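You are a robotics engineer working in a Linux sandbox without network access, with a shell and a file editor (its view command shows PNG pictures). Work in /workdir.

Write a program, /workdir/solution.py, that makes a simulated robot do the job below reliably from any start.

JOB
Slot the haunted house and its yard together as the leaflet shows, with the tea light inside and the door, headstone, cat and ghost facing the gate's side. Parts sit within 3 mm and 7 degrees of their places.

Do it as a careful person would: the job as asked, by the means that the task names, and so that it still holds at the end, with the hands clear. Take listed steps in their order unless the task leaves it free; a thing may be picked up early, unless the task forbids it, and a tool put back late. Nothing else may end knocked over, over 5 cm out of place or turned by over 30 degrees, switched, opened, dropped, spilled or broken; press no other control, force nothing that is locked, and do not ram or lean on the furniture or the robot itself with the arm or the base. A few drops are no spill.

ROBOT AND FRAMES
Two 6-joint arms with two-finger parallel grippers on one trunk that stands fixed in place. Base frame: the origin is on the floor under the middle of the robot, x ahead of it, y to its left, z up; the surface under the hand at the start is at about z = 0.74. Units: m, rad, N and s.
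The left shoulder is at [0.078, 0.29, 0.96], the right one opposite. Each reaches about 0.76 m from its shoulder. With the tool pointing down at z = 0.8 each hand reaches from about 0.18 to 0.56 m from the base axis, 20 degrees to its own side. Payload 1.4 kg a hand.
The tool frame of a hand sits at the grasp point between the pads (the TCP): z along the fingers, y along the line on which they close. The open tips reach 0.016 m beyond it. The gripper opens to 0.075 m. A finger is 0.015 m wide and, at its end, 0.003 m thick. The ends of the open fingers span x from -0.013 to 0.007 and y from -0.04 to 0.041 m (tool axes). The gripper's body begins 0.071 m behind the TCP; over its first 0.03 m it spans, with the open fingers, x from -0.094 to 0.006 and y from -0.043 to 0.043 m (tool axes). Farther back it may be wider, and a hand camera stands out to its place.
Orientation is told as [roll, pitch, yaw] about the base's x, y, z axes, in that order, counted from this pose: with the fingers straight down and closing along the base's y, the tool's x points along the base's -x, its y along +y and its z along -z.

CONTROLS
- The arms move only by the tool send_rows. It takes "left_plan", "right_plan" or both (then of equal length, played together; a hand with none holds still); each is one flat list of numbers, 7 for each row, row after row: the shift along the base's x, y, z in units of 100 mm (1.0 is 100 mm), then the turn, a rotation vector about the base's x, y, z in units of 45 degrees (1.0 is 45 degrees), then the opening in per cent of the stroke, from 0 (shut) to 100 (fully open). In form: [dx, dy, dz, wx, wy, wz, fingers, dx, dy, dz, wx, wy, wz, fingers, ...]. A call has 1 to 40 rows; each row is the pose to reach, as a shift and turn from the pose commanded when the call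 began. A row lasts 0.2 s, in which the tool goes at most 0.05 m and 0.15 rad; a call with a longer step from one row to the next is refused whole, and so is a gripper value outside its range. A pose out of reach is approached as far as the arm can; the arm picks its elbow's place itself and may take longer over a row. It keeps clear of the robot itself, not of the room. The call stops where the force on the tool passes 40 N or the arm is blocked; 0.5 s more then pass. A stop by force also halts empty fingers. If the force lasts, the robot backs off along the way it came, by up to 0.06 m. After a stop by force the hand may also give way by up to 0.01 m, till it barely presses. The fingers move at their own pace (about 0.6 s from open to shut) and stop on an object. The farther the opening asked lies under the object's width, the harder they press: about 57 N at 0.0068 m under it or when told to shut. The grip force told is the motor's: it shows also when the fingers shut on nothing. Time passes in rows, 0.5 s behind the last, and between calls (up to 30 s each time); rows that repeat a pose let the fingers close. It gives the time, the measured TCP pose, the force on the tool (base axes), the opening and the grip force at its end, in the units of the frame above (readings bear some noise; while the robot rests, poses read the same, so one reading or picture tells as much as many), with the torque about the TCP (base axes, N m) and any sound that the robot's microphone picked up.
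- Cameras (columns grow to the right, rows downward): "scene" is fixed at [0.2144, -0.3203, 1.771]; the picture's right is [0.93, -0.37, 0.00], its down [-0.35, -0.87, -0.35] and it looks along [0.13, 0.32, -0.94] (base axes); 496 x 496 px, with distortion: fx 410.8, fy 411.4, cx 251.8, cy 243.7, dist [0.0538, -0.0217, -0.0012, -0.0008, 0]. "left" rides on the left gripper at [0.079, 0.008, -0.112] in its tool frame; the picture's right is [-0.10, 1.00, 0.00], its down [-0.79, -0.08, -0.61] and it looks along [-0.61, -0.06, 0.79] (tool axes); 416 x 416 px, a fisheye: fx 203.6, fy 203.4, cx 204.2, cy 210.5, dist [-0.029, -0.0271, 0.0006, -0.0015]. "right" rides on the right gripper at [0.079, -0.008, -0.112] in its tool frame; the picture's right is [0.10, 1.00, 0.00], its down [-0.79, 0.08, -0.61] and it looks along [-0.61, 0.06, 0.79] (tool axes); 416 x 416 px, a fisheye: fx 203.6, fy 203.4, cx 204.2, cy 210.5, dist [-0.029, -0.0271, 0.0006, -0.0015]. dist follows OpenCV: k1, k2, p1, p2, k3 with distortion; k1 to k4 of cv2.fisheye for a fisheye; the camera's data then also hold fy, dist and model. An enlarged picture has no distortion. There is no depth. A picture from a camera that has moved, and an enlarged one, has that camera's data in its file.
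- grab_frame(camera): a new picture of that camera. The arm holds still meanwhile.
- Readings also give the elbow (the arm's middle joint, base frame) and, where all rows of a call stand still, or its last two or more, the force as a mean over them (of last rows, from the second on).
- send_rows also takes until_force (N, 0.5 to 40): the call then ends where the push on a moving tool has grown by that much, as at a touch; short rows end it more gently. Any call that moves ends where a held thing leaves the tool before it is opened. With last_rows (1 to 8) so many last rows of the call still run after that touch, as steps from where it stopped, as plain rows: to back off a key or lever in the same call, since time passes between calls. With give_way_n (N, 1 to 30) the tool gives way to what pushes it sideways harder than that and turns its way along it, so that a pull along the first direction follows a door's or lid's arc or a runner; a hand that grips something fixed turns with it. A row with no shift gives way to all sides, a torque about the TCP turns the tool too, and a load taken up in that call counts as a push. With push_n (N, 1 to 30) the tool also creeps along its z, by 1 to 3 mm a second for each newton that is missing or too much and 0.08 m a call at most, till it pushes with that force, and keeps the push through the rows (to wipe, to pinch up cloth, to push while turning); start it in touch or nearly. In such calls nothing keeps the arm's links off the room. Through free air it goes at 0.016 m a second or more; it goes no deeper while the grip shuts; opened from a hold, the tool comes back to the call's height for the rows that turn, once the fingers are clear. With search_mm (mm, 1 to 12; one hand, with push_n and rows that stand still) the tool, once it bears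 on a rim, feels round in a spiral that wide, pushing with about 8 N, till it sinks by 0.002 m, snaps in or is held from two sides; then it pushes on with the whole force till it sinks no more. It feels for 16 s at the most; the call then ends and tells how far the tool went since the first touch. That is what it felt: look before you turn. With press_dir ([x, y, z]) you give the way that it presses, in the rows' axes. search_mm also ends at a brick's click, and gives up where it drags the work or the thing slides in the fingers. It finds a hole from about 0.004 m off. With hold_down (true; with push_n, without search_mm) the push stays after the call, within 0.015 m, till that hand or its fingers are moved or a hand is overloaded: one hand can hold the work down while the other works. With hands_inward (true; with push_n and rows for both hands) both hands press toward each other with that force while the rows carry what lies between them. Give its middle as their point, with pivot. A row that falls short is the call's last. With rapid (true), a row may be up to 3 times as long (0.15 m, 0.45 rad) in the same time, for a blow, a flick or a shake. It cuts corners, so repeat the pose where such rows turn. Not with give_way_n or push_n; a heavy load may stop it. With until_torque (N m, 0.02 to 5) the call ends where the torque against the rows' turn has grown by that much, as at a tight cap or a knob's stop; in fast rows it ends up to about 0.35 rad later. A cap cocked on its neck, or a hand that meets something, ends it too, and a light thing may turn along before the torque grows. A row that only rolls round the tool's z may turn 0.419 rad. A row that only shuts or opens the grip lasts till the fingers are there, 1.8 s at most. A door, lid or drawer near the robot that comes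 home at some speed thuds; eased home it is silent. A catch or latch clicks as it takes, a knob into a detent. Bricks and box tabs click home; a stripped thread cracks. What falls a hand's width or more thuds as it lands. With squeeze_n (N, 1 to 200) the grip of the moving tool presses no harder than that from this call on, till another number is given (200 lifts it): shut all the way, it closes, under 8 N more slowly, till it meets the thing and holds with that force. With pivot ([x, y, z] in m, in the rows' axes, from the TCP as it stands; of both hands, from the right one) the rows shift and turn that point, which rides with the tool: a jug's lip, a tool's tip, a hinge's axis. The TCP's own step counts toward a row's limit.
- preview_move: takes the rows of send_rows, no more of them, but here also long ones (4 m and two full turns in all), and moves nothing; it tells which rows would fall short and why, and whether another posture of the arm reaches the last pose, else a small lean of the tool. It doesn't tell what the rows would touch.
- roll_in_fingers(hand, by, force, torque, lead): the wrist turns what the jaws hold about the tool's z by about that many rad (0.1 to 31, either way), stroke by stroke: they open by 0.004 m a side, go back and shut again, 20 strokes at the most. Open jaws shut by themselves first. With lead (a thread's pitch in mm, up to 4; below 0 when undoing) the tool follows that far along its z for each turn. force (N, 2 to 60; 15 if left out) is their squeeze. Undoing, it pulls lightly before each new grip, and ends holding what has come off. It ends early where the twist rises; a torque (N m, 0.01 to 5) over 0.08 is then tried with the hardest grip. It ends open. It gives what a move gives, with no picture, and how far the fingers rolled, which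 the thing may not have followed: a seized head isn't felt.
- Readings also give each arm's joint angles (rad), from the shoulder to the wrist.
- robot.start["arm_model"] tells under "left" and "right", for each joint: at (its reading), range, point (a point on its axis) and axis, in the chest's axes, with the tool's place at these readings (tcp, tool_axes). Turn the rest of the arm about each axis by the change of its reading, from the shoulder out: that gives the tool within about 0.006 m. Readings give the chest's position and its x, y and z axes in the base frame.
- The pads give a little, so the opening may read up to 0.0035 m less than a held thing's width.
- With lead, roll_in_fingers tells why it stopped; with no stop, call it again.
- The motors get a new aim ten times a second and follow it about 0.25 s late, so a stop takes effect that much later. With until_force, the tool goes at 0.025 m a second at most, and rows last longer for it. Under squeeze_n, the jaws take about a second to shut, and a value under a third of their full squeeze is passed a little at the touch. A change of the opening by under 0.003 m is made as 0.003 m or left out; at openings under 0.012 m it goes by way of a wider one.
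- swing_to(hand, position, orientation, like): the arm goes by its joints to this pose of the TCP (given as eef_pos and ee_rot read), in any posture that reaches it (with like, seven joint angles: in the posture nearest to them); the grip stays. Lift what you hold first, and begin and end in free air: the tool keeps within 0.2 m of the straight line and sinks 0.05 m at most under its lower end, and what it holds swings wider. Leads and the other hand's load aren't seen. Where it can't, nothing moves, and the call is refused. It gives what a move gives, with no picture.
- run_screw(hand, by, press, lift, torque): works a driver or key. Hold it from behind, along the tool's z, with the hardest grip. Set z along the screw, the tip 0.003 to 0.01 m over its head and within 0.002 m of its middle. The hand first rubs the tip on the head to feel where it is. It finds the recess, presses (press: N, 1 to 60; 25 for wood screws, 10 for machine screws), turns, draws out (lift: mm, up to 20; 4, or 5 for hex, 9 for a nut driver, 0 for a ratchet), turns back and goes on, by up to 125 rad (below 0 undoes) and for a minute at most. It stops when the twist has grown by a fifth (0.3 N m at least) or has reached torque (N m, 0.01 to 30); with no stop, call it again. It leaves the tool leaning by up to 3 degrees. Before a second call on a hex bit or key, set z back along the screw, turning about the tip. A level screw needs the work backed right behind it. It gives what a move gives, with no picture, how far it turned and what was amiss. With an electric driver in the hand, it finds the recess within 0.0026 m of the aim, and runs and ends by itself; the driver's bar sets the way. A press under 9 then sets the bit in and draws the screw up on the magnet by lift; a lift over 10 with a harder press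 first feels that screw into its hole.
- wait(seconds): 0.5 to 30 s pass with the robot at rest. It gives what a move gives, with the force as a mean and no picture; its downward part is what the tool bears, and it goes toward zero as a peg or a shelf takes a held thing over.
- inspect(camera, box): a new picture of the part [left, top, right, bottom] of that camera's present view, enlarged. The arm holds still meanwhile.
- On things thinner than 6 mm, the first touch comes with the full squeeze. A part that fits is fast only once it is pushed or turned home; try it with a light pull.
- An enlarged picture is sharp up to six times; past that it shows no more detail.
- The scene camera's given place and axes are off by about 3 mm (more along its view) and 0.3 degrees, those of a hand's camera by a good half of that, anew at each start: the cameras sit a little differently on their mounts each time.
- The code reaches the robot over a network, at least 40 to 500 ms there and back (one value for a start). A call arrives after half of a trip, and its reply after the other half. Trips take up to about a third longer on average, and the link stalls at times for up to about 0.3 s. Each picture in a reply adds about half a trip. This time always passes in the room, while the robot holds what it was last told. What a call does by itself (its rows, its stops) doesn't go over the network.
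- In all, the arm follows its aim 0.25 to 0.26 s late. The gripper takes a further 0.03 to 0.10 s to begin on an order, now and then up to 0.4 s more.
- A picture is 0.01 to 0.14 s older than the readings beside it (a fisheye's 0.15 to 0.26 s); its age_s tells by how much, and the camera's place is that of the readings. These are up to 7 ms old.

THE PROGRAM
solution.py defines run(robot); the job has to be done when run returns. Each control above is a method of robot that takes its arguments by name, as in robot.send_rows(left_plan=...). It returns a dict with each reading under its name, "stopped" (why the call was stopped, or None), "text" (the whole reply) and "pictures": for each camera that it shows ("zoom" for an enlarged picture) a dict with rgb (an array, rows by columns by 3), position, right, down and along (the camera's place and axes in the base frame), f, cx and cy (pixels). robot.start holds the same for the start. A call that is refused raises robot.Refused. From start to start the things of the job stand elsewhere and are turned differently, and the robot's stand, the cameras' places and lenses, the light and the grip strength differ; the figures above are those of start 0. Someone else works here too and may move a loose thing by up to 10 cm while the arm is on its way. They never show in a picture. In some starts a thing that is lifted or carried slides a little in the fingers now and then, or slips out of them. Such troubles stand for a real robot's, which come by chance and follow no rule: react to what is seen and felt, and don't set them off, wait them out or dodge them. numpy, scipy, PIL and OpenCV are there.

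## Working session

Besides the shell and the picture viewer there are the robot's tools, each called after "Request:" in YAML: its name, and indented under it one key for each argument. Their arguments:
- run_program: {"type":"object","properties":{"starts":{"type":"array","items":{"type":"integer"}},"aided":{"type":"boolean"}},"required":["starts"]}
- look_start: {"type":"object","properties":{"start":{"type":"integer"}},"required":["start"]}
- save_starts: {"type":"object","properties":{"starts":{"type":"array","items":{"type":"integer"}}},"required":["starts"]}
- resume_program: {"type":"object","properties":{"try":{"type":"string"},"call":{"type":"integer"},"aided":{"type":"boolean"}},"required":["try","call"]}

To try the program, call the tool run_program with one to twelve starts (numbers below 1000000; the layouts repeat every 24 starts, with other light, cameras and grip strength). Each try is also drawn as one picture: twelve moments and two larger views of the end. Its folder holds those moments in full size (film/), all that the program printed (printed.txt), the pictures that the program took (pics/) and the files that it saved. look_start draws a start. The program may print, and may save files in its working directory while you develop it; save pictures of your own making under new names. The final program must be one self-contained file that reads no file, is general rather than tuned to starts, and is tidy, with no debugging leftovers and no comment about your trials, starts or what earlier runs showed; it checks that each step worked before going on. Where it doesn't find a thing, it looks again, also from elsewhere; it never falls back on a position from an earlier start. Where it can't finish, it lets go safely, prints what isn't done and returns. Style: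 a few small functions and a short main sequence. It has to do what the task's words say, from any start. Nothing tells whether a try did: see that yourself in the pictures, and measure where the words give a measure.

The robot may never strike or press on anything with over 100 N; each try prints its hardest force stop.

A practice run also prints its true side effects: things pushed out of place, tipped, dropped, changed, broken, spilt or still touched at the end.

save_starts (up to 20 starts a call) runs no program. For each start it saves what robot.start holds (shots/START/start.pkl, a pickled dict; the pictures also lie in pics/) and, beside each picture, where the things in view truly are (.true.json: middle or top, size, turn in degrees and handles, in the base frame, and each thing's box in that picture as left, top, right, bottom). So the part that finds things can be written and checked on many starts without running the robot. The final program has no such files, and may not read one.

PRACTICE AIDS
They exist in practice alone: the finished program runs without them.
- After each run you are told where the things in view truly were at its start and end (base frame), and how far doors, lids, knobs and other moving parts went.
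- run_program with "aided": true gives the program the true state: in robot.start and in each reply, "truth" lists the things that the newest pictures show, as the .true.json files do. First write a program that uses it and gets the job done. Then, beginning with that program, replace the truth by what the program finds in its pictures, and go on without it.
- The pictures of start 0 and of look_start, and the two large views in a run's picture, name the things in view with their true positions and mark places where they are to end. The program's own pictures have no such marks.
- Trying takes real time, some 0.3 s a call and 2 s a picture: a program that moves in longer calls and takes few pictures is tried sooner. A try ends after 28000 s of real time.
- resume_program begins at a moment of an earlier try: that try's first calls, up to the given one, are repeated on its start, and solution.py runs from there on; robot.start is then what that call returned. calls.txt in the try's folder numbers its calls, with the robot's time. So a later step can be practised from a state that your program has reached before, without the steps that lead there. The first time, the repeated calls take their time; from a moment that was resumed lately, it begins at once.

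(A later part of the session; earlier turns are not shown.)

```bash
cd /workdir/dev; timeout 500 python3 t4.py > t4.out; wc -l t4.out; sed 's/020_/_/;s/ 0\./ ./g;s/-0\./-./g;s/f0\./f./;s/s0\./s./' t4.out | paste - - | cut -c1-150
```

```text
130 t4.out
orange 019_0:5 S f.73 s.70 .77 -.35 -.18 @222,-50 t0	orange 019_8:5 S f.49 s.56 .78 -.34 -.29 @249,-126 t104
orange 019_8:6 S f.50 s.56 .78 -.35 -.29 @249,-123 t82	orange 019_8:7 S f.45 s.56 .78 -.34 -.26 @250,-123 t66
orange 019_8:10 H f.51 s.36 .68 -.17 -.37 @253,-127 t89	orange 019_8:26 H f.52 s.36 .69 -.17 -.56 @252,-125 t52
orange 019_8:63 H f.49 s.33 .67 -.16 -.64 @251,-125 t51	orange _0:5 S f.72 s.70 .77 -.35 -.18 @222,-50 t0
orange _0:148 H f.67 s.38 .79 -.30 -.83 @223,-52 t0	orange _0:149 H f.65 s.38 .79 -.31 -.83 @223,-52 t0
orange _0:150 H f.68 s.39 .79 -.31 -.79 @223,-52 t0	orange _1:10 S f.75 s.48 .78 -.34 -.49 @-100,-372 t0
orange _1:111 H f.55 s.44 .82 -.36 -.68 @-99,-372 t0	orange _1:113 H f.53 s.50 .82 -.35 -.61 @-99,-372 t0
orange _12:9 H f.45 s.34 .81 -.29 -.69 @-64,-313 t136	orange _12:12 H f.80 s.63 .78 -.24 -.37 @-66,-313 t143
orange _6:5 S f.56 s.76 .77 -.32 -.19 @286,-188 t0	orange _6:109 H f.63 s.55 .83 -.35 -.55 @285,-188 t0
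orange _9:5 S f.70 s.68 .78 -.32 -.26 @-43,-410 t0	orange _9:190 H f.63 s.56 .82 -.37 -.56 @-41,-408 t0
orange _9:192 H f.70 s.58 .82 -.37 -.51 @-41,-408 t0	roof   019_0:1 S f.70 s.90 .21 .58 -.63 @162,-258 t1
roof   019_0:54 H f.64 s.45 .27 .47 -.97 @161,-257 t0	roof   019_8:1 S f.72 s.83 .20 .59 -.51 @140,-254 t0
roof   _0:1 S f.69 s.90 .21 .58 -.63 @161,-256 t4	roof   _0:36 H f.67 s.39 .27 .47 -1.05 @162,-257 t1
roof   _1:1 S f.73 s.81 .20 .59 -.55 @155,-267 t1	roof   _1:41 H f.69 s.66 .23 .55 -.70 @157,-267 t1
roof   _12:1 S f.77 s.86 .19 .59 -.58 @29,-382 t1	roof   _12:107 H f.66 s.34 .26 .43 -1.20 @28,-379 t2
roof   _12:108 H f.68 s.37 .25 .43 -1.15 @31,-380 t4	roof   _12:110 H f.48 s.44 .18 .48 -.44 @246,302 t7
roof   _12:111 H f.46 s.44 .18 .48 -.49 @246,304 t7	roof   _12:122 H f.72 s.33 .21 .56 -.86 @30,17 t0
roof   _12:124 H f.73 s.36 .21 .56 -.78 @30,16 t1	roof   _12:154 S f.70 s.45 .19 .59 -.58 @30,17 t0
roof   _6:1 S f.85 s.85 .20 .59 -.74 @-107,-290 t0	roof   _6:37 H f.58 s.51 .22 .57 -.97 @-106,-283 t2
roof   _6:38 H f.65 s.58 .22 .57 -.90 @-111,-290 t3	roof   _9:1 S f.85 s.88 .19 .58 -.54 @242,-197 t4
roof   _9:40 H f.73 s.64 .23 .52 -.77 @240,-194 t4	spire  019_0:3 S f.84 s.62 .84 -.44 -.43 @30,-206 t0
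spire  019_0:76 H f.74 s.39 .86 -.54 -.51 @85,-212 t0	spire  019_0:102 H f.45 s.33 .83 -.47 -.58 @83,-212 t0
spire  019_0:105 H f.48 s.37 .83 -.46 -.47 @81,-218 t0	spire  019_8:3 S f.65 s.66 .81 -.43 -.31 @61,-170 t0
spire  _0:3 S f.84 s.62 .84 -.44 -.43 @30,-206 t0	spire  _0:52 H f.73 s.22 .88 -.63 -.67 @30,-205 t0
spire  _0:53 H f.73 s.20 .88 -.64 -.72 @30,-205 t0	spire  _0:54 H f.92 s.20 .89 -.65 -.78 @30,-206 t0
spire  _0:55 H f.74 s.18 .89 -.63 -.74 @30,-205 t0	spire  _0:57 H f.64 s.14 .90 -.68 -.77 @30,-204 t0
spire  _0:58 H f.73 s.15 .90 -.69 -.75 @30,-205 t0	spire  _0:59 H f.64 s.11 .90 -.67 -.85 @30,-205 t0
spire  _0:63 H f.75 s.20 .90 -.65 -.90 @30,-205 t0	spire  _0:64 H f.75 s.20 .90 -.66 -.89 @30,-205 t0
spire  _0:65 H f.81 s.21 .90 -.64 -.89 @30,-205 t0	spire  _0:66 H f.83 s.20 .90 -.67 -.89 @30,-205 t0
spire  _0:77 H f.82 s.23 .90 -.67 -.81 @30,-205 t0	spire  _0:85 H f.75 s.23 .90 -.68 -.78 @30,-205 t0
spire  _0:86 H f.74 s.22 .90 -.67 -.82 @30,-205 t0	spire  _0:87 H f.82 s.21 .90 -.64 -.87 @30,-205 t0
spire  _0:88 H f.83 s.23 .90 -.65 -.83 @30,-205 t0	spire  _0:99 H f.82 s.23 .90 -.66 -.81 @29,-204 t0
spire  _0:113 H f.66 s.14 .90 -.68 -.79 @30,-204 t0	spire  _1:4 S f.80 s.65 .81 -.43 -.30 @30,-207 t0
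spire  _1:57 H f.88 s.21 .88 -.62 -.76 @31,-206 t0	spire  _1:58 H f.67 s.18 .88 -.62 -.80 @31,-206 t0
spire  _1:59 H f.89 s.25 .87 -.63 -.73 @31,-206 t0	spire  _1:60 H f.62 s.21 .88 -.62 -.69 @31,-206 t0
spire  _1:61 H f.81 s.37 .87 -.56 -.62 @30,-207 t0	spire  _12:4 S f.76 s.69 .83 -.43 -.32 @30,-205 t0
spire  _12:164 H f.74 s.19 .88 -.58 -.84 @30,-206 t0	spire  _12:165 H f.71 s.22 .88 -.57 -.77 @31,-206 t0
spire  _12:166 H f.74 s.20 .88 -.58 -.79 @30,-206 t0	spire  _12:167 H f.89 s.24 .88 -.58 -.79 @31,-206 t0
spire  _6:3 S f.77 s.57 .84 -.46 -.42 @53,-212 t0	spire  _6:55 H f.75 s.23 .88 -.58 -.72 @53,-213 t0
spire  _6:56 H f.73 s.26 .88 -.57 -.66 @53,-213 t0	spire  _6:57 H f.82 s.33 .88 -.56 -.68 @53,-213 t0
spire  _6:58 H f.75 s.23 .88 -.57 -.70 @53,-213 t0	spire  _6:59 H f.75 s.22 .88 -.59 -.74 @53,-213 t0
spire  _9:3 S f.74 s.67 .81 -.43 -.35 @10,-178 t0	spire  _9:56 H f.70 s.25 .86 -.58 -.71 @11,-178 t0
spire  _9:57 H f.71 s.24 .86 -.59 -.72 @11,-178 t0	spire  _9:58 H f.72 s.22 .86 -.60 -.75 @11,-178 t0
spire  _9:59 H f.83 s.33 .86 -.58 -.64 @11,-178 t0	tea li 019_0:4 S f.90 s.84 .08 .44 .67 @30,-286 t0
tea li 019_0:8 H f.91 s.38 .17 .32 .27 @31,-286 t0	tea li 019_8:4 S f.81 s.49 .20 .31 .24 @30,-287 t0
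tea li _0:4 S f.90 s.84 .08 .44 .67 @30,-286 t0	tea li _0:8 H f.90 s.36 .17 .32 .27 @31,-286 t0
tea li _1:13 H f.88 s.63 .13 .38 .54 @38,-268 t0	tea li _12:5 S f.87 s.57 .13 .39 .59 @20,-281 t0
tea li _12:20 H f.91 s.27 .19 .30 .22 @21,-281 t0	tea li _12:23 H f.47 s.77 .08 .40 .68 @313,-144 t81
tea li _12:24 H f.90 s.32 .19 .30 .35 @21,-281 t0	tea li _6:4 S f.83 s.79 .09 .44 .65 @30,-285 t0
tea li _6:8 H f.93 s.35 .18 .31 .30 @31,-285 t0	tea li _9:4 S f.88 s.61 .11 .41 .65 @30,-286 t0
tea li _9:8 H f.93 s.40 .17 .31 .32 @31,-286 t0	tower  019_0:2 S f.96 s.74 .18 .43 -.41 @193,-143 t0
tower  019_0:61 H f.80 s.66 .20 .41 -.53 @192,-144 t0	tower  019_8:2 S f.96 s.74 .18 .43 -.26 @221,-224 t0
tower  _0:2 S f.96 s.74 .18 .43 -.41 @193,-143 t0	tower  _0:44 H f.83 s.58 .20 .41 -.64 @193,-144 t0
tower  _1:3 S f.91 s.71 .18 .42 -.44 @-67,-175 t0	tower  _1:49 H f.89 s.47 .19 .39 -.50 @-66,-175 t0
tower  _12:2 S f.53 s.77 .18 .44 -.34 @-89,-297 t85	tower  _12:3 S f.95 s.78 .18 .44 -.32 @-83,-253 t0
tower  _12:156 H f.81 s.53 .20 .33 -.61 @-82,-252 t0	tower  _6:2 S f.92 s.77 .14 .49 -.27 @-2,-378 t0
tower  _6:47 H f.84 s.69 .19 .43 -.49 @-3,-378 t0	tower  _9:2 S f.69 s.78 .18 .46 -.26 @133,-363 t0
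tower  _9:48 H f.90 s.65 .18 .43 -.53 @130,-355 t0	yellow 019_0:6 S f.57 s.80 .28 -.47 .06 @-139,-194 t0
yellow 019_8:8 S f.75 s.55 .27 -.45 -.21 @14,-391 t0	yellow _0:6 S f.55 s.80 .28 -.47 .06 @-139,-194 t0
yellow _0:158 H f.58 s.68 .31 -.55 -.14 @-138,-193 t0	yellow _0:159 H f.59 s.62 .31 -.56 -.22 @-138,-193 t0
yellow _0:161 H f.58 s.60 .31 -.56 -.24 @-138,-193 t0	yellow _1:11 S f.78 s.47 .28 -.47 -.35 @-156,-257 t0
yellow _12:7 S f.84 s.67 .27 -.47 .10 @244,-195 t0	yellow _6:6 S f.63 s.78 .28 -.48 .04 @68,-403 t0
yellow _6:118 H f.60 s.46 .34 -.53 -.37 @70,-401 t0	yellow _6:119 H f.64 s.40 .34 -.54 -.45 @70,-401 t0
yellow _6:120 H f.63 s.47 .34 -.53 -.36 @69,-401 t0	yellow _6:124 H f.68 s.61 .28 -.46 -.11 @112,-368 t0
yellow _9:6 S f.77 s.63 .27 -.48 .03 @-86,-356 t0	yellow _9:200 H f.70 s.41 .32 -.53 -.42 @-84,-355 t0
```

```bash
cd /workdir/dev; wc -l src/*.py; cat src/a_geom.py src/b_kit.py
```

```text
  207 src/a_geom.py
  169 src/b_kit.py
  163 src/c_vision.py
  218 src/d_arm.py
  204 src/e_world.py
  166 src/f_find.py
  160 src/g_plan.py
  257 src/h_build.py
   94 src/i_main.py
 1638 total
"""Builds the haunted house of the leaflet.

Every part has a small solid model. The cameras are located against the board's and the plate's edges, the parts
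against their own, so the soft arms are steered by what is seen and not by what their motors read.
Poses are 4 x 4 matrices in metres; the models' measures are millimetres.
"""
import collections
import itertools

import cv2
import numpy as np
from scipy.linalg import block_diag
from scipy.spatial import ConvexHull
from scipy.spatial.transform import Rotation

MM = 0.001
DEG = np.pi / 180
X, Y, Z = np.eye(3)
inv = np.linalg.inv


class Trouble(Exception):
    """A step did not work."""


# ---------------------------------------------------------------- poses

def rot(vector):
    return cv2.Rodrigues(np.asarray(vector, float))[0]


def rotvec(R):
    axis = np.array([R[2, 1] - R[1, 2], R[0, 2] - R[2, 0], R[1, 0] - R[0, 1]]) / 2
    sin, cos = np.linalg.norm(axis), (np.trace(R) - 1) / 2
    if sin < 1e-4:
        return axis if cos > 0 else cv2.Rodrigues(R)[0].ravel()
    return axis / sin * np.arctan2(sin, cos)


def pose(place=(0, 0, 0), turn=(0, 0, 0)):
    """A pose from a place and a rotation vector or matrix."""
    T = np.eye(4)
    T[:3, :3] = turn if np.ndim(turn) == 2 else rot(turn)
    T[:3, 3] = place
    return T


def apply(T, points):
    return points @ T[:3, :3].T + T[:3, 3]


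def gap(A, B):
    """The shift and turn that lead from pose B to pose A, in the outer frame's axes."""
    return np.r_[A[:3, 3] - B[:3, 3], rotvec(A[:3, :3] @ B[:3, :3].T)]


def moved(T, step):
    return pose(T[:3, 3] + step[:3], rot(step[3:]) @ T[:3, :3])


def raised(T, height):
    return pose(Z * height) @ T


def about(point, turn):
    """The motion that turns about a point."""
    return pose(point, turn) @ pose(-point)


def straight(A, B, count):
    """Evenly spaced poses behind A up to B."""
    return [moved(A, gap(B, A) * (k + 1) / count) for k in range(count)]


def unit(v):
    return v / (np.linalg.norm(v, axis=-1, keepdims=True) + 1e-12)


def spread(shift, turn, axes=np.eye(4), at=None):
    """A pose's covariance from its spread in mm and degrees (one value or three each) along and about a pose's axes.

    It holds for that pose's origin, or else for the point at.
    """
    R = block_diag(axes[:3, :3], axes[:3, :3])
    if at is not None:
        R[:3, 3:] = np.cross(axes[:3, :3].T, at - axes[:3, 3]).T
    return R @ np.diag(np.r_[np.ones(3) * shift * MM, np.ones(3) * turn * DEG] ** 2) @ R.T


# ---------------------------------------------------------------- solids

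class Solid:
    """A union of convex pieces, with points sampled along its edges."""

    def __init__(self, pieces, step=2.0):
        self.pieces = [np.array(piece, float) for piece in pieces]
        hulls = [ConvexHull(piece * MM) for piece in self.pieces]
        self.corners = np.vstack([hull.points for hull in hulls])
        self.middle = (self.corners.min(0) + self.corners.max(0)) / 2
        self.reach = self.corners.max(0) - self.middle
        self.radius = np.linalg.norm(self.corners - self.middle, axis=1).max()
        planes = [np.unique(hull.equations.round(7) + 0.0, axis=0) for hull in hulls]
        self.planes = np.vstack(planes)
        self.starts = np.cumsum([0] + [len(p) for p in planes[:-1]])
        samples = []
        for k, hull in enumerate(hulls):
            own = np.array(list(edge_samples(hull, step * MM)))
            depths = self.piece_distances(own[:, 0])
            depths[:, k] = 1
            samples.append(own[depths.min(1) > 0.02 * MM])
        self.points, self.tangents, self.face_a, self.face_b = np.vstack(samples).transpose(1, 0, 2)
        self.dark_side = np.zeros_like(self.points)

    def piece_distances(self, points):
        return np.maximum.reduceat(points @ self.planes[:, :3].T + self.planes[:, 3], self.starts, axis=1)

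    def distance(self, points):
        """How far points lie outside at least; below zero inside."""
        return self.piece_distances(points).min(1)

    def nearest(self, points, enough):
        """The least distance of the points, counted up to enough."""
        near = points[(abs(points - self.middle) < self.reach + enough).all(1)]
        return min(enough, self.distance(near).min()) if len(near) else enough

    def hides(self, eye, points, margin):
        """Which points the solid, grown by margin, hides from the eye."""
        rays = points - eye
        nearest = np.clip(rays @ (self.middle - eye) / (rays ** 2).sum(1), 0, 1)
        near = np.linalg.norm(eye + rays * nearest[:, None] - self.middle, axis=1) < self.radius + 2 * abs(margin)
        slope = rays[near] @ self.planes[:, :3].T
        cut = -(self.planes[:, :3] @ eye + self.planes[:, 3] - margin) / np.where(abs(slope) < 1e-12, 1e-12, slope)
        enter = np.maximum.reduceat(np.where(slope <= -1e-12, cut, 0), self.starts, axis=1)
        leave = np.minimum.reduceat(np.where(slope > -1e-12, cut, 1), self.starts, axis=1)
        near[near] = (np.maximum(enter, 0) < np.minimum(leave, 1)).any(1)
        return near

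    def showing(self, eye):
        """Which edge points face the eye as an outline or as a sharp crease."""
        toward = unit(eye - self.points)
        a, b = (self.face_a * toward).sum(1), (self.face_b * toward).sum(1)
        sharp = (self.face_a * self.face_b).sum(1) < 0.8
        return (a * b < 0) | (sharp & (np.minimum(a, b) > 0.06))

    def resting(self, turn):
        """Its pose when it is so turned and lies on level ground with its middle over the origin."""
        R = rot(turn)
        return pose(-(R @ self.middle) * [1, 1, 0] - Z * (self.corners @ R[2]).min(), R)


def edge_samples(hull, step):
    for face, neighbours in enumerate(hull.neighbors):
        for corner, other in enumerate(neighbours):
            a, b = hull.equations[[face, other], :3]
            if other > face and a @ b < 0.9999:
                p, q = hull.points[np.delete(hull.simplices[face], corner)]
                count = max(1, round(np.linalg.norm(q - p) / step))
                for share in (np.arange(count) + 0.5) / count:
                    yield p + (q - p) * share, unit(q - p), a, b


def box(xs, ys, zs):
    return list(itertools.product(xs, ys, zs))


def block(x, y, depth, width, zs):
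    return box((x - depth / 2, x + depth / 2), (y - width / 2, y + width / 2), zs)


def lathe(rings, sides=12, x=0, y=0):
    """A round piece from its (radius, height) rings."""
    angles = (np.arange(sides) + 0.5) * 2 * np.pi / sides
    return [(x + r * np.cos(a), y + r * np.sin(a), z) for r, z in rings for a in angles]


def sheet(*outlines, step=1.5):
    """A flat part, 4 mm thick along x, from convex outlines in (y, z)."""
    return Solid([[(x, y, z) for x in (-2, 2) for y, z in outline] for outline in outlines], step)


def rect(y0, y1, z0, z1):
    return [(y0, z0), (y1, z0), (y1, z1), (y0, z1)]


def mirrored(outline):
    return [(-y, z) for y, z in outline]


def both(*outlines):
    return [*outlines, *map(mirrored, outlines)]


def even(*half):
    return [*half, *mirrored(half)]


def oval(y, z, a, b):
    return [(y + a * np.cos(t), z + b * np.sin(t)) for t in np.arange(20) * np.pi / 10]


def bough(p, q, width):
    side = unit(np.array([q[1] - p[1], p[0] - q[0]], float)) * width / 2
    return [p + side, p - side, q + side, q - side]


def picket(y, width, z0, z1, tip):
    return [*rect(y - width / 2, y + width / 2, z0, z1 - tip), (y, z1)]


# ---------------------------------------------------------------- the kit
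# The job's frame has its origin on the board under the plate's middle; x leads away from the gate.

TOP, TAB, PLAY = 13, 9, 0.4  # the plate's height, a tab's height, and how much wider a hole is than what it takes


def tab(length):
    return rect(-length / 2, length / 2, 0, TAB)


GABLE = sheet(tab(56), rect(-48, 48, 9, 38), even((35.75, 38), (35.75, 69), (33.3, 75.7), (0, 109)),
              *both([(40.25, 38), (48, 38), (48, 61), (42.4, 66.6), (40.25, 63)]))
WINDOWS = sheet(rect(-40, 40, 29, 58), rect(-27.75, 27.75, 0, 29), *both(rect(32.25, 40, 0, 29)))
TRUNK = sheet(tab(20), even((16, 9), (8.5, 20)), rect(-8.5, 8.5, 20, 45),
              *both([(2.25, 45), (8.5, 45), (8.5, 77), (4.3, 81), (2.25, 74.5)], bough((7, 52), (23.5, 62.5), 4),
                    bough((8, 71), (21, 87), 5), bough((21, 86), (19, 100.5), 4)))
CROWN = sheet(even((8, 36), (5.2, 82), (0, 104)),
              *both(rect(2.25, 8, 0, 36), [(8, 0), (17, 0), (8, 13)], bough((6, 56), (22, 67), 4.5),
                    bough((21.5, 66), (25.5, 80), 4), bough((4.5, 78.5), (14.5, 92.5), 4)))
HEADSTONE = sheet(tab(20), rect(-14, 14, 9, 31) + oval(0, 31, 14, 14))
CROSS = sheet(tab(20), rect(-13, 13, 9, 16), rect(-5, 5, 16, 51), rect(-14, 14, 33, 42))
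CAT = sheet(tab(16), rect(-11, 11, 9, 14), oval(0, 22, 10, 13), oval(0, 39, 8, 7),
            *both([(7.7, 41), (7, 49.5), (2, 45)]), bough((-9, 11), (-16, 22), 4), bough((-16, 21), (-12.5, 33), 4))
GHOST = sheet(tab(20), even((14, 9), (11, 38)), oval(0, 38, 11, 11), *both(oval(14, 33, 5, 4)))
GATE = sheet(tab(40), rect(-24, 24, 9, 15), rect(-24, 24, 33, 37),
             *[picket(10.6 * k, 5.6, 9, 54 - 4.5 * abs(k), 4.5) for k in range(-2, 3)])
FENCE = sheet(tab(60), rect(-42, 42, 9, 15), rect(-42, 42, 26, 30),
              *[picket(11 * k - 38.5, 5, 9, 40, 5) for k in range(8)])
LIGHT = Solid([lathe([(18.1, 0), (18.1, 18)], 24), lathe([(2, 18), (4.2, 26), (0.5, 37.5)])])
PANES = [np.array([(x, y, z) for x in (17, 18.1) for y, z in rect(-5.5, 5.5, sill, sill + 12) + oval(0, sill + 12.5, 5.5, 5.5)])
         @ rot(Z * k * np.pi / 2) for sill in (33.3, 73.2) for k in range(4)]
TOWER = Solid([block(0, 0, 36, 36, (0, 103)), *[block(x, 0, 5.7, 36, (103, 112)) for x in (-15.15, 15.15)],
               *[block(0, y, 24.6, 5.7, (103, 112)) for y in (-15.15, 15.15)], *PANES])
SPIRE = Solid([block(0, 0, 24.2, 24.2, (0, 8)), block(0, 0, 44, 44, (8, 16.5)),
               block(0, 0, 42.5, 42.5, (16.5,)) + [(0, 0, 63.3)]])
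ROOF = Solid([[(x, y, z) for x in (-length / 2, length / 2) for y, z in outline] for length, outline in (
    *[(86, slope) for slope in both([(53.9, 0), (56, 2.1), (2.1, 56), (0, 53.9)])],
    (54, even((17.9, 36), (0, 53.9))), (60, rect(-2.5, 2.5, 54, 68.5)))]
    + [[(x, y, z) for y in (-2.5, 2.5) for x, z in ((at - 6, 68.5), (at, 73), (at + 6, 68.5))] for at in range(-24, 25, 12)])


def pumpkin(radius, height):
    body = [(radius * np.cos(t) ** 0.8, 8 + height / 2 * (1 + np.sin(t) / np.sin(1.1))) for t in np.linspace(-1.1, 1.1, 6)]
    return Solid([lathe([(8, 0), (8, 8)], 16), lathe(body, 16), lathe([(2.2, 8 + height), (1.4, 14 + height)], 6)], 1.5)


Grasp = collections.namedtuple("Grasp", "tool width opening cost flat")


def grasps(point, closing, width, cost=0.0, flat=True, at=(0, 0), room=22, signs=(1, -1), step=10):
    """Grasps of a point from all round one closing direction; at is the point's place (x, z) on the pads."""
    found = []
    for sign, angle in itertools.product(signs, np.arange(-140, 141, step) * DEG):
        y, z = sign * closing, rot(closing * angle) @ -Z
        tool = pose(np.array(point) * MM, np.c_[np.cross(y, z), y, z]) @ pose([-at[0] * MM, 0, -at[1] * MM])
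        found.append(Grasp(tool, width * MM, min(width + room, 75) * MM, cost + 1.5 * angle ** 2, flat))
    return found


def pinches(*heights):
    """Grasps of a flat part by its faces, the best height first."""
    return [g for k, z in enumerate(heights) for g in grasps((0, 0, z), X, 4, 0.4 * k) if g.tool[2, 2] < -0.3]


def by_edges(height, width, at=(1, 9)):
    return grasps((0, 0, height), Y, width, 3, False, at, 16)


def across(height, width, cost=0.0, at=(0, 0), closing=Y, flat=True):
    """Grasps of a part that looks the same when turned half round."""
    return grasps((0, 0, height), closing, width, cost, flat, at, signs=(1,))


class Part:
    """A part of the kit. It may have a foot, (depth, width) or (diameter,), or notches at some y.

    It sinks by depth into its place, having come down from rise. Its tone is given as by tones(), less the plate's.
    """

    def __init__(self, name, solid, place, holds, tone, foot=None, notches=(), rack=None, turn=0, alike=1,
                 depth=TAB, rise=0, tilts=(0,), squeeze=20):
        self.name, self.solid, self.tone, self.foot, self.notches = name, solid, tone, foot, notches
        self.grasps = sorted(holds, key=lambda grasp: grasp.cost)
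        self.rack, self.alike, self.depth, self.rise, self.squeeze = rack, alike, depth, max(rise, depth), squeeze
        self.tilts = (90, -90) if rack else tilts  # about y, in which it may lie about loose
        self.place = pose(np.array(place) * MM, Z * turn * DEG)
        self.slot = rack and pose([rack[0] * MM, rack[1] * MM, 0])  # the rack or slot that it stands in, if any
        self.pose = self.slot  # where it is now; None if that is not known
        self.examined, self.done, self.failed = bool(rack), False, []
        self.ready = np.eye(4)  # a pose from which it can be brought to its place at its turn

    def middle(self, T):
        return apply(T, self.solid.middle)

    def outline(self, T):
        return apply(T, self.solid.corners)

    def at_home(self, T):
        return np.linalg.norm((self.middle(T) - self.middle(self.place))[:2]) < 8 * MM and T[2, 2] > 0.97

    def turns(self, T):
        """The poses in which it looks the same as in this one."""
        return [T @ pose(turn=Z * 2 * np.pi * k / self.alike) for k in range(self.alike)]


def make_kit():
    """The parts in the leaflet's order."""
    low = TOP - TAB
    purple, grey, brown, black = (0.35, 0.85, -0.5), (0.15, 0.44, -0.1), (0.42, 0.05, -0.55), (0.15, 0.45, -1.1)
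    white, orange, yellow = (0.11, 0.41, 0.7), (0.77, -0.3, -0.05), (0.26, -0.45, 0.2)
    gable, fence = pinches(85, 98) + by_edges(73, 71, (2, 11)), pinches(34, 40)
    tower = [g for z, cost in ((90, 0), (103, 0.4), (65, 0.6), (40, 1)) for g in across(z, 36, cost, (0, 6))]
    tower += [g for x in (-10, -4, 4, 10) for g in grasps((x, 0, 10), Y, 36, 1 + abs(x) / 10, at=(0, 8), signs=(1,), step=5)
              if g.tool[2, 2] > 0.3 and g.tool[0, 2] * x < 0]
    wall = [g for y, z, cost in ((0, 52, 0), (0, 60, 0.4), (0, 66, 0.8), (9, 65, 1.2), (-9, 65, 1.2))
            for g in grasps((0, y, z), X, 4, cost, signs=(1,), step=5) if g.tool[2, 2] < -0.6]
    wall = dict(holds=wall, tone=purple, notches=(-30, 30), turn=90, alike=2, depth=29, rise=62)
    return [
        Part("tea light", LIGHT, (38, 10, low), across(14, 36, at=(1, 12)), white, (36,), alike=12, tilts=(0, 90)),
        Part("stone gable", GABLE, (68, 10, low), gable, grey, (4, 56), rack=(175, 130, 56)),
        Part("door wall", GABLE, (8, 10, low), gable, purple, (4, 56), rack=(175, 268, 56)),
        Part("right window wall", WINDOWS, (38, -28, TOP), rack=(52, 268, 76), **wall),
        Part("left window wall", WINDOWS, (38, 48, TOP), rack=(110, 268, 76), **wall),
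        Part("roof", ROOF, (38, 10, low + 109 - 54), across(64, 5, at=(0, 11)) + across(63, 60, 1.5, (0, 11), X, False),
             (0.19, 0.6, -0.4), alike=2, depth=18),
        Part("tower", TOWER, (45, -84, low), tower, grey, (36, 36), alike=4, tilts=(0, 90)),
        Part("spire", SPIRE, (45, -84, low + 112 - 8), across(13, 44, at=(0, 11)), orange, (24.2, 24.2), alike=4, depth=8,
             tilts=(0, 40, 115), squeeze=6),
        Part("trunk", TRUNK, (42, 100, low), pinches(52, 66) + by_edges(87, 47), brown, (4, 20), rack=(160, 20, 20), alike=2),
        Part("tree top", CROWN, (42, 100, TOP), pinches(88, 94, 99) + by_edges(79, 55) + by_edges(92, 33), brown,
             notches=(0,), rack=(160, -65, 28), turn=90, alike=2, depth=36, rise=72),
        Part("ghost", GHOST, (-30, -106, low), pinches(38, 46) + by_edges(33, 38), white, (4, 20), rack=(90, 178, 20)),
        Part("cat", CAT, (-38, 16, low), pinches(38, 46) + by_edges(40, 16), black, (4, 16), rack=(30, 178, 16)),
        Part("cross", CROSS, (-38, 58, low), pinches(40, 48) + by_edges(38, 28), white, (4, 20), rack=(-30, 178, 20)),
        Part("headstone", HEADSTONE, (-32, 102, low), pinches(36, 44) + by_edges(28, 28), grey, (4, 20), rack=(-90, 178, 20)),
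        Part("orange pumpkin", pumpkin(15, 21), (-36, -28, TOP - 8), across(19, 29, at=(0, 9), flat=False), orange, (16,),
             alike=12, depth=8, tilts=(0, 67, 92, 140), squeeze=12),
        Part("yellow pumpkin", pumpkin(12.6, 17.5), (-38, -66, TOP - 8), across(17, 24, at=(0, 10), flat=False), yellow, (16,),
             alike=12, depth=8, tilts=(0, 67, 92, 140), squeeze=12),
        Part("gate", GATE, (-78, 10, low), pinches(40, 48) + by_edges(32, 48), orange, (4, 40), rack=(-105, 268, 40)),
        Part("right fence", FENCE, (-78, -62, low), fence, black, (4, 60), rack=(-58, 268, 60)),
        Part("left fence", FENCE, (-78, 82, low), fence, black, (4, 60), rack=(-10, 268, 60)),
    ]


def make_jig(kit):
    """The board with its rails and the plate, whose holes count as edges that are dark within."""
    rails = [block(part.rack[0] + side * 5.4, part.rack[1], 5.8, part.rack[2], (0, 7.8))
             for part in kit if part.rack for side in (-1, 1)]
    stops = [block(a * x, b * y, *size, (0, 5)) for a in (-1, 1) for b in (-1, 1)
             for x, y, size in ((93.5, 114, (6, 16)), (74, 133.5, (16, 6)))]
    jig = Solid([box((-130, 200), (-329.7, 329.7), (-8, -0.05)), block(0, 0, 180, 260, (0, TOP)), *rails, *stops], 3)
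    rims = []
    for part in kit:
        x, y = part.place[:2, 3] / MM
        if part.foot and part.place[2, 3] < TOP * MM:
            round_hole = lathe([((part.foot[0] + PLAY) / 2 / np.cos(np.pi / 12), z) for z in (0, TOP)], 12, x, y)
            hole = Solid([round_hole if len(part.foot) == 1 else block(x, y, *np.add(part.foot, PLAY), (0, TOP))], 1.5)
            rim = hole.points[:, 2] > (TOP - 0.1) * MM
            up = np.tile(Z, (rim.sum(), 1))
            rims.append((hole.points[rim], hole.tangents[rim], up, -up, up - (hole.face_a + hole.face_b)[rim]))
    for name, *more in zip(("points", "tangents", "face_a", "face_b", "dark_side"), *rims):
        setattr(jig, name, np.vstack([getattr(jig, name), *more]))
    return jig


JIG = make_jig(make_kit())
```

```bash
cd /workdir/dev; cat src/c_vision.py
```

```text
# ---------------------------------------------------------------- seeing

class View:
    """An enlarged picture (it has no distortion), its camera's pose, and the bodies that are right before it."""

    def __init__(self, picture, camera, screens=()):
        self.rgb = cv2.GaussianBlur(picture["rgb"].astype(np.float32), (0, 0), 0.7)
        self.focal, self.centre = picture["f"], np.array([picture["cx"], picture["cy"]])
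        self.size = len(self.rgb)
        self.camera, self.screens = camera, screens
        self.maps = {}

    def project(self, points):
        local = (points - self.camera[:3, 3]) @ self.camera[:3, :3]
        return self.focal * local[..., :2] / np.maximum(local[..., 2:], 0.005) + self.centre

    def rays(self, pixels):
        return unit(np.c_[(pixels - self.centre) / self.focal, np.ones(len(pixels))] @ self.camera[:3, :3].T)

    def holds(self, points, border=3):
        pixels = self.project(points)
        return ((pixels > border) & (pixels < self.size - 1 - border)).all(-1)

    def colours(self, pixels):
        pixels = np.atleast_3d(pixels).astype(np.float32)
        return cv2.remap(self.rgb, pixels, None, cv2.INTER_LINEAR, borderMode=cv2.BORDER_REPLICATE)

    def silhouette(self, bodies, scale=1.0):
        """A mask of the pixels that these bodies, each a (solid, pose) pair, cover."""
        mask = np.zeros((round(self.size * scale),) * 2, np.float32)
        for solid, T in bodies:
            for piece in solid.pieces:
                pixels = np.clip((self.project(apply(T, piece * MM)) + 0.5) * scale - 0.5, -3000, 3000)
                cv2.fillConvexPoly(mask, cv2.convexHull(np.int32(pixels * 8)), 1, shift=3)
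        return mask

    def edge_map(self, reach):
        """For eight directions, how strong an edge lies within reach of each pixel, beyond the clutter there."""
        if not self.maps:
            soft = cv2.GaussianBlur(np.sqrt(self.rgb), (0, 0), 0.8)
            across, down = (cv2.Sobel(soft, -1, *order) for order in ((1, 0), (0, 1)))
            tensor = (across * across - down * down).sum(2) + 2j * (across * down).sum(2)
            strength = np.sqrt(abs(tensor))
            ridge = np.clip((strength / (cv2.dilate(strength, np.ones((3, 3))) + 1e-3) - 0.6) * 4, 0, 1)
            strength = ridge * strength ** 2 / (strength ** 2 + 2.0 ** 2)
            self.maps[0] = [np.float32(strength * np.clip(2 * np.cos(np.angle(tensor) - k * np.pi / 4) - 0.8, 0, 1))
                            for k in range(8)]
        if reach not in self.maps:
            disc = cv2.getStructuringElement(cv2.MORPH_ELLIPSE, (2 * (reach // 2) + 1,) * 2)
            near = [cv2.GaussianBlur(cv2.dilate(m, disc), (0, 0), reach / 2) for m in self.maps[0]]
            self.maps[reach] = np.pad([m - 0.7 * cv2.blur(m, (41, 41)) for m in near], ((0, 0), (1, 1), (1, 1)))
        return self.maps[reach]


class Edges:
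    """Points on the edges that a view should show of some bodies, each a (solid, pose) pair."""

    def __init__(self, view, bodies, others=(), border=3):
        self.view, eye = view, view.camera[:3, 3]
        found = [np.zeros((0, 9))]
        for solid, T in bodies:
            shown = solid.showing(apply(inv(T), eye)) & view.holds(apply(T, solid.points), border)
            found.append(np.c_[apply(T, solid.points[shown]), solid.tangents[shown] @ T[:3, :3].T,
                               solid.dark_side[shown] @ T[:3, :3].T])
        found = np.vstack(found)
        foreshortened = abs((unit(found[:, :3] - eye) * found[:, 3:6]).sum(1)) > 0.97
        found = found[~foreshortened]
        for solid, T, margin in [*[(*body, -0.15 * MM) for body in bodies], *others]:
            found = found[~solid.hides(apply(inv(T), eye), apply(inv(T), found[:, :3]), margin)]
        self.points, self.tangents, self.dark_side = found[:, :3], found[:, 3:6], found[:, 6:]

    def image(self, motion):
        """The points' pixels and the edges' normals there, once the bodies have made this motion."""
        pixels = self.view.project(apply(motion, self.points))
        along = unit(self.view.project(apply(motion, self.points + self.tangents * 0.1 * MM)) - pixels)
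        return pixels, along[:, ::-1] * [1, -1]

    def flow(self, motion, pivot):
        """How the pixels move with small shifts and turns about the pivot."""
        points = apply(motion, self.points)
        nudged = [points + axis * 1e-5 for axis in np.eye(3)]
        nudged += [points + np.cross(axis * 1e-5, points - pivot) for axis in np.eye(3)]
        return ((self.view.project(np.array(nudged)) - self.view.project(points)) / 1e-5).transpose(1, 2, 0)

    def scores(self, motions, reach):
        """How well the picture's edges agree with each of many motions."""
        some = slice(None, None, 1 + len(self.points) // (900 // max(reach, 3)))
        normals = self.image(motions[0])[1][some]
        direction = np.round(np.arctan2(normals[:, 1], normals[:, 0]) * 8 / np.pi).astype(int) % 8
        points = np.float32(self.points[some]) @ np.float32(motions[:, :3, :3]).transpose(0, 2, 1)
        pixels = np.clip(self.view.project(points + motions[:, None, :3, 3]) + 1.5, 0, self.view.size + 1).astype(int)
        return self.view.edge_map(reach)[direction, pixels[..., 1], pixels[..., 0]].sum(1) * some.step

    def measure(self, motion, reach):
        """How far along its normal the picture's edge lies from each point, and whether there is one."""
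        pixels, normals = self.image(motion)
        offsets = np.arange(-reach - 2, reach + 2.1, 0.5)
        line = pixels[:, None] + offsets[:, None] * normals[:, None]
        along = (normals[:, ::-1] * [1, -1])[:, None]
        before, on, after = (self.view.colours(line + k * along) for k in (-1.5, 0, 1.5))
        profile, askew = (before + on + after) / 3, np.linalg.norm(after - before, axis=2)[:, 2:-3] / 2
        change, offsets = profile[:, 3:] - profile[:, :-3], (offsets[3:] + offsets[:-3]) / 2
        darker = ((self.view.project(apply(motion, self.points + self.dark_side * 0.1 * MM)) - pixels) * normals).sum(1)
        strength = np.linalg.norm(change, axis=2) * (change.sum(2) * darker[:, None] <= 0)
        left, middle, right = strength[:, :-2], strength[:, 1:-1], strength[:, 2:]
        peaks = (middle > left) & (middle >= right) & (askew < 0.5 * middle)
        best = (peaks * np.sqrt(middle) * np.exp(-0.5 * (offsets[1:-1] / reach) ** 2)).argmax(1)
        a, b, c, peak = (values[np.arange(len(best)), best] for values in (left, middle, right, peaks))
        offset = offsets[1:-1][best] + np.clip(0.25 * (a - c) / np.minimum(a - 2 * b + c, -1e-6), -0.5, 0.5)
        return offset, normals, peak * np.clip(b / 6 - 0.5, 0, 1) * self.view.holds(apply(motion, self.points))


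def motions_of(steps, pivot):
    """The rigid motions that shift the pivot and turn about it by these steps."""
    motions = np.tile(np.eye(4), (len(steps), 1, 1))
    motions[:, :3, :3] = Rotation.from_rotvec(steps[:, 3:]).as_matrix()
    motions[:, :3, 3] = pivot + steps[:, :3] - motions[:, :3, :3] @ pivot
    return motions


def search(sights, pivot, doubt):
    """The step within the doubt (a covariance) that best lays the edges on the pictures, coarse to fine."""
    random = np.random.default_rng(0)
    root = np.linalg.cholesky(doubt)
    flow = np.vstack([edges.flow(np.eye(4), pivot).reshape(-1, 6) for edges in sights]) @ root
    power, modes = np.linalg.eigh(flow.T @ flow * 2 / len(flow))
    pixels = np.sqrt(np.maximum(power, 1e-9))
    kept, width = np.zeros((1, 6)), np.minimum(1.2, pixels)
    for reach in [r for r in (12, 6, 3) if np.prod(1 + pixels / r) > 15 * r / 12 and r < pixels[-1]] + [2, 2]:
        count = int(np.clip(25 * np.prod(1 + 2 * width * pixels / reach), 300, 12000))
        tried = np.vstack([kept, kept[random.integers(len(kept), size=count)] + random.normal(size=(count, 6)) * width])
        motions = motions_of(tried @ modes.T @ root.T, pivot)
        score = sum(edges.scores(motions, reach) for edges in sights) / len(flow) * 400 - (tried ** 2).sum(1) / 2
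        kept = tried[np.argsort(-score)[:max(6, count // 150)]]
        width = np.minimum(0.5 * reach / pixels, np.minimum(0.4, pixels))
    return root @ modes @ kept[0]


def fit(sights, pivot, doubt, coarse=True):
    """The step that the bodies seem to have made, what the pictures tell of it, and the share of edges found."""
    sights = [edges for edges in sights if len(edges.points) > 5]
    if not sights:
        return np.zeros(6), np.zeros((6, 6)), 0.0
    step = search(sights, pivot, doubt) if coarse else np.zeros(6)
    for reach in (3, 2, 1.5, 1.5):
        motion = motions_of(step[None], pivot)[0]
        rows, offsets, weights = [], [], []
        for edges in sights:
            offset, normals, weight = edges.measure(motion, reach)
            rows.append(np.einsum("np,npk->nk", normals, edges.flow(motion, pivot + step[:3])))
            offsets.append(offset)
            weights.append(weight)
        rows, offsets, weights = np.vstack(rows), np.concatenate(offsets), np.concatenate(weights)
        change = np.zeros(6)
        for _ in range(4):
            trust = weights / (1 + ((offsets - rows @ change) / (0.5 * reach)) ** 2) ** 2
            told = (rows.T * trust) @ rows / (1 + trust.sum() / 60)
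            pull = (rows.T * trust) @ offsets / (1 + trust.sum() / 60)
            change = np.linalg.solve(told + inv(doubt), pull - inv(doubt) @ step)
        step = step + change
    return step, told, float((weights * (abs(offsets - rows @ change) < 1.3)).mean())
```

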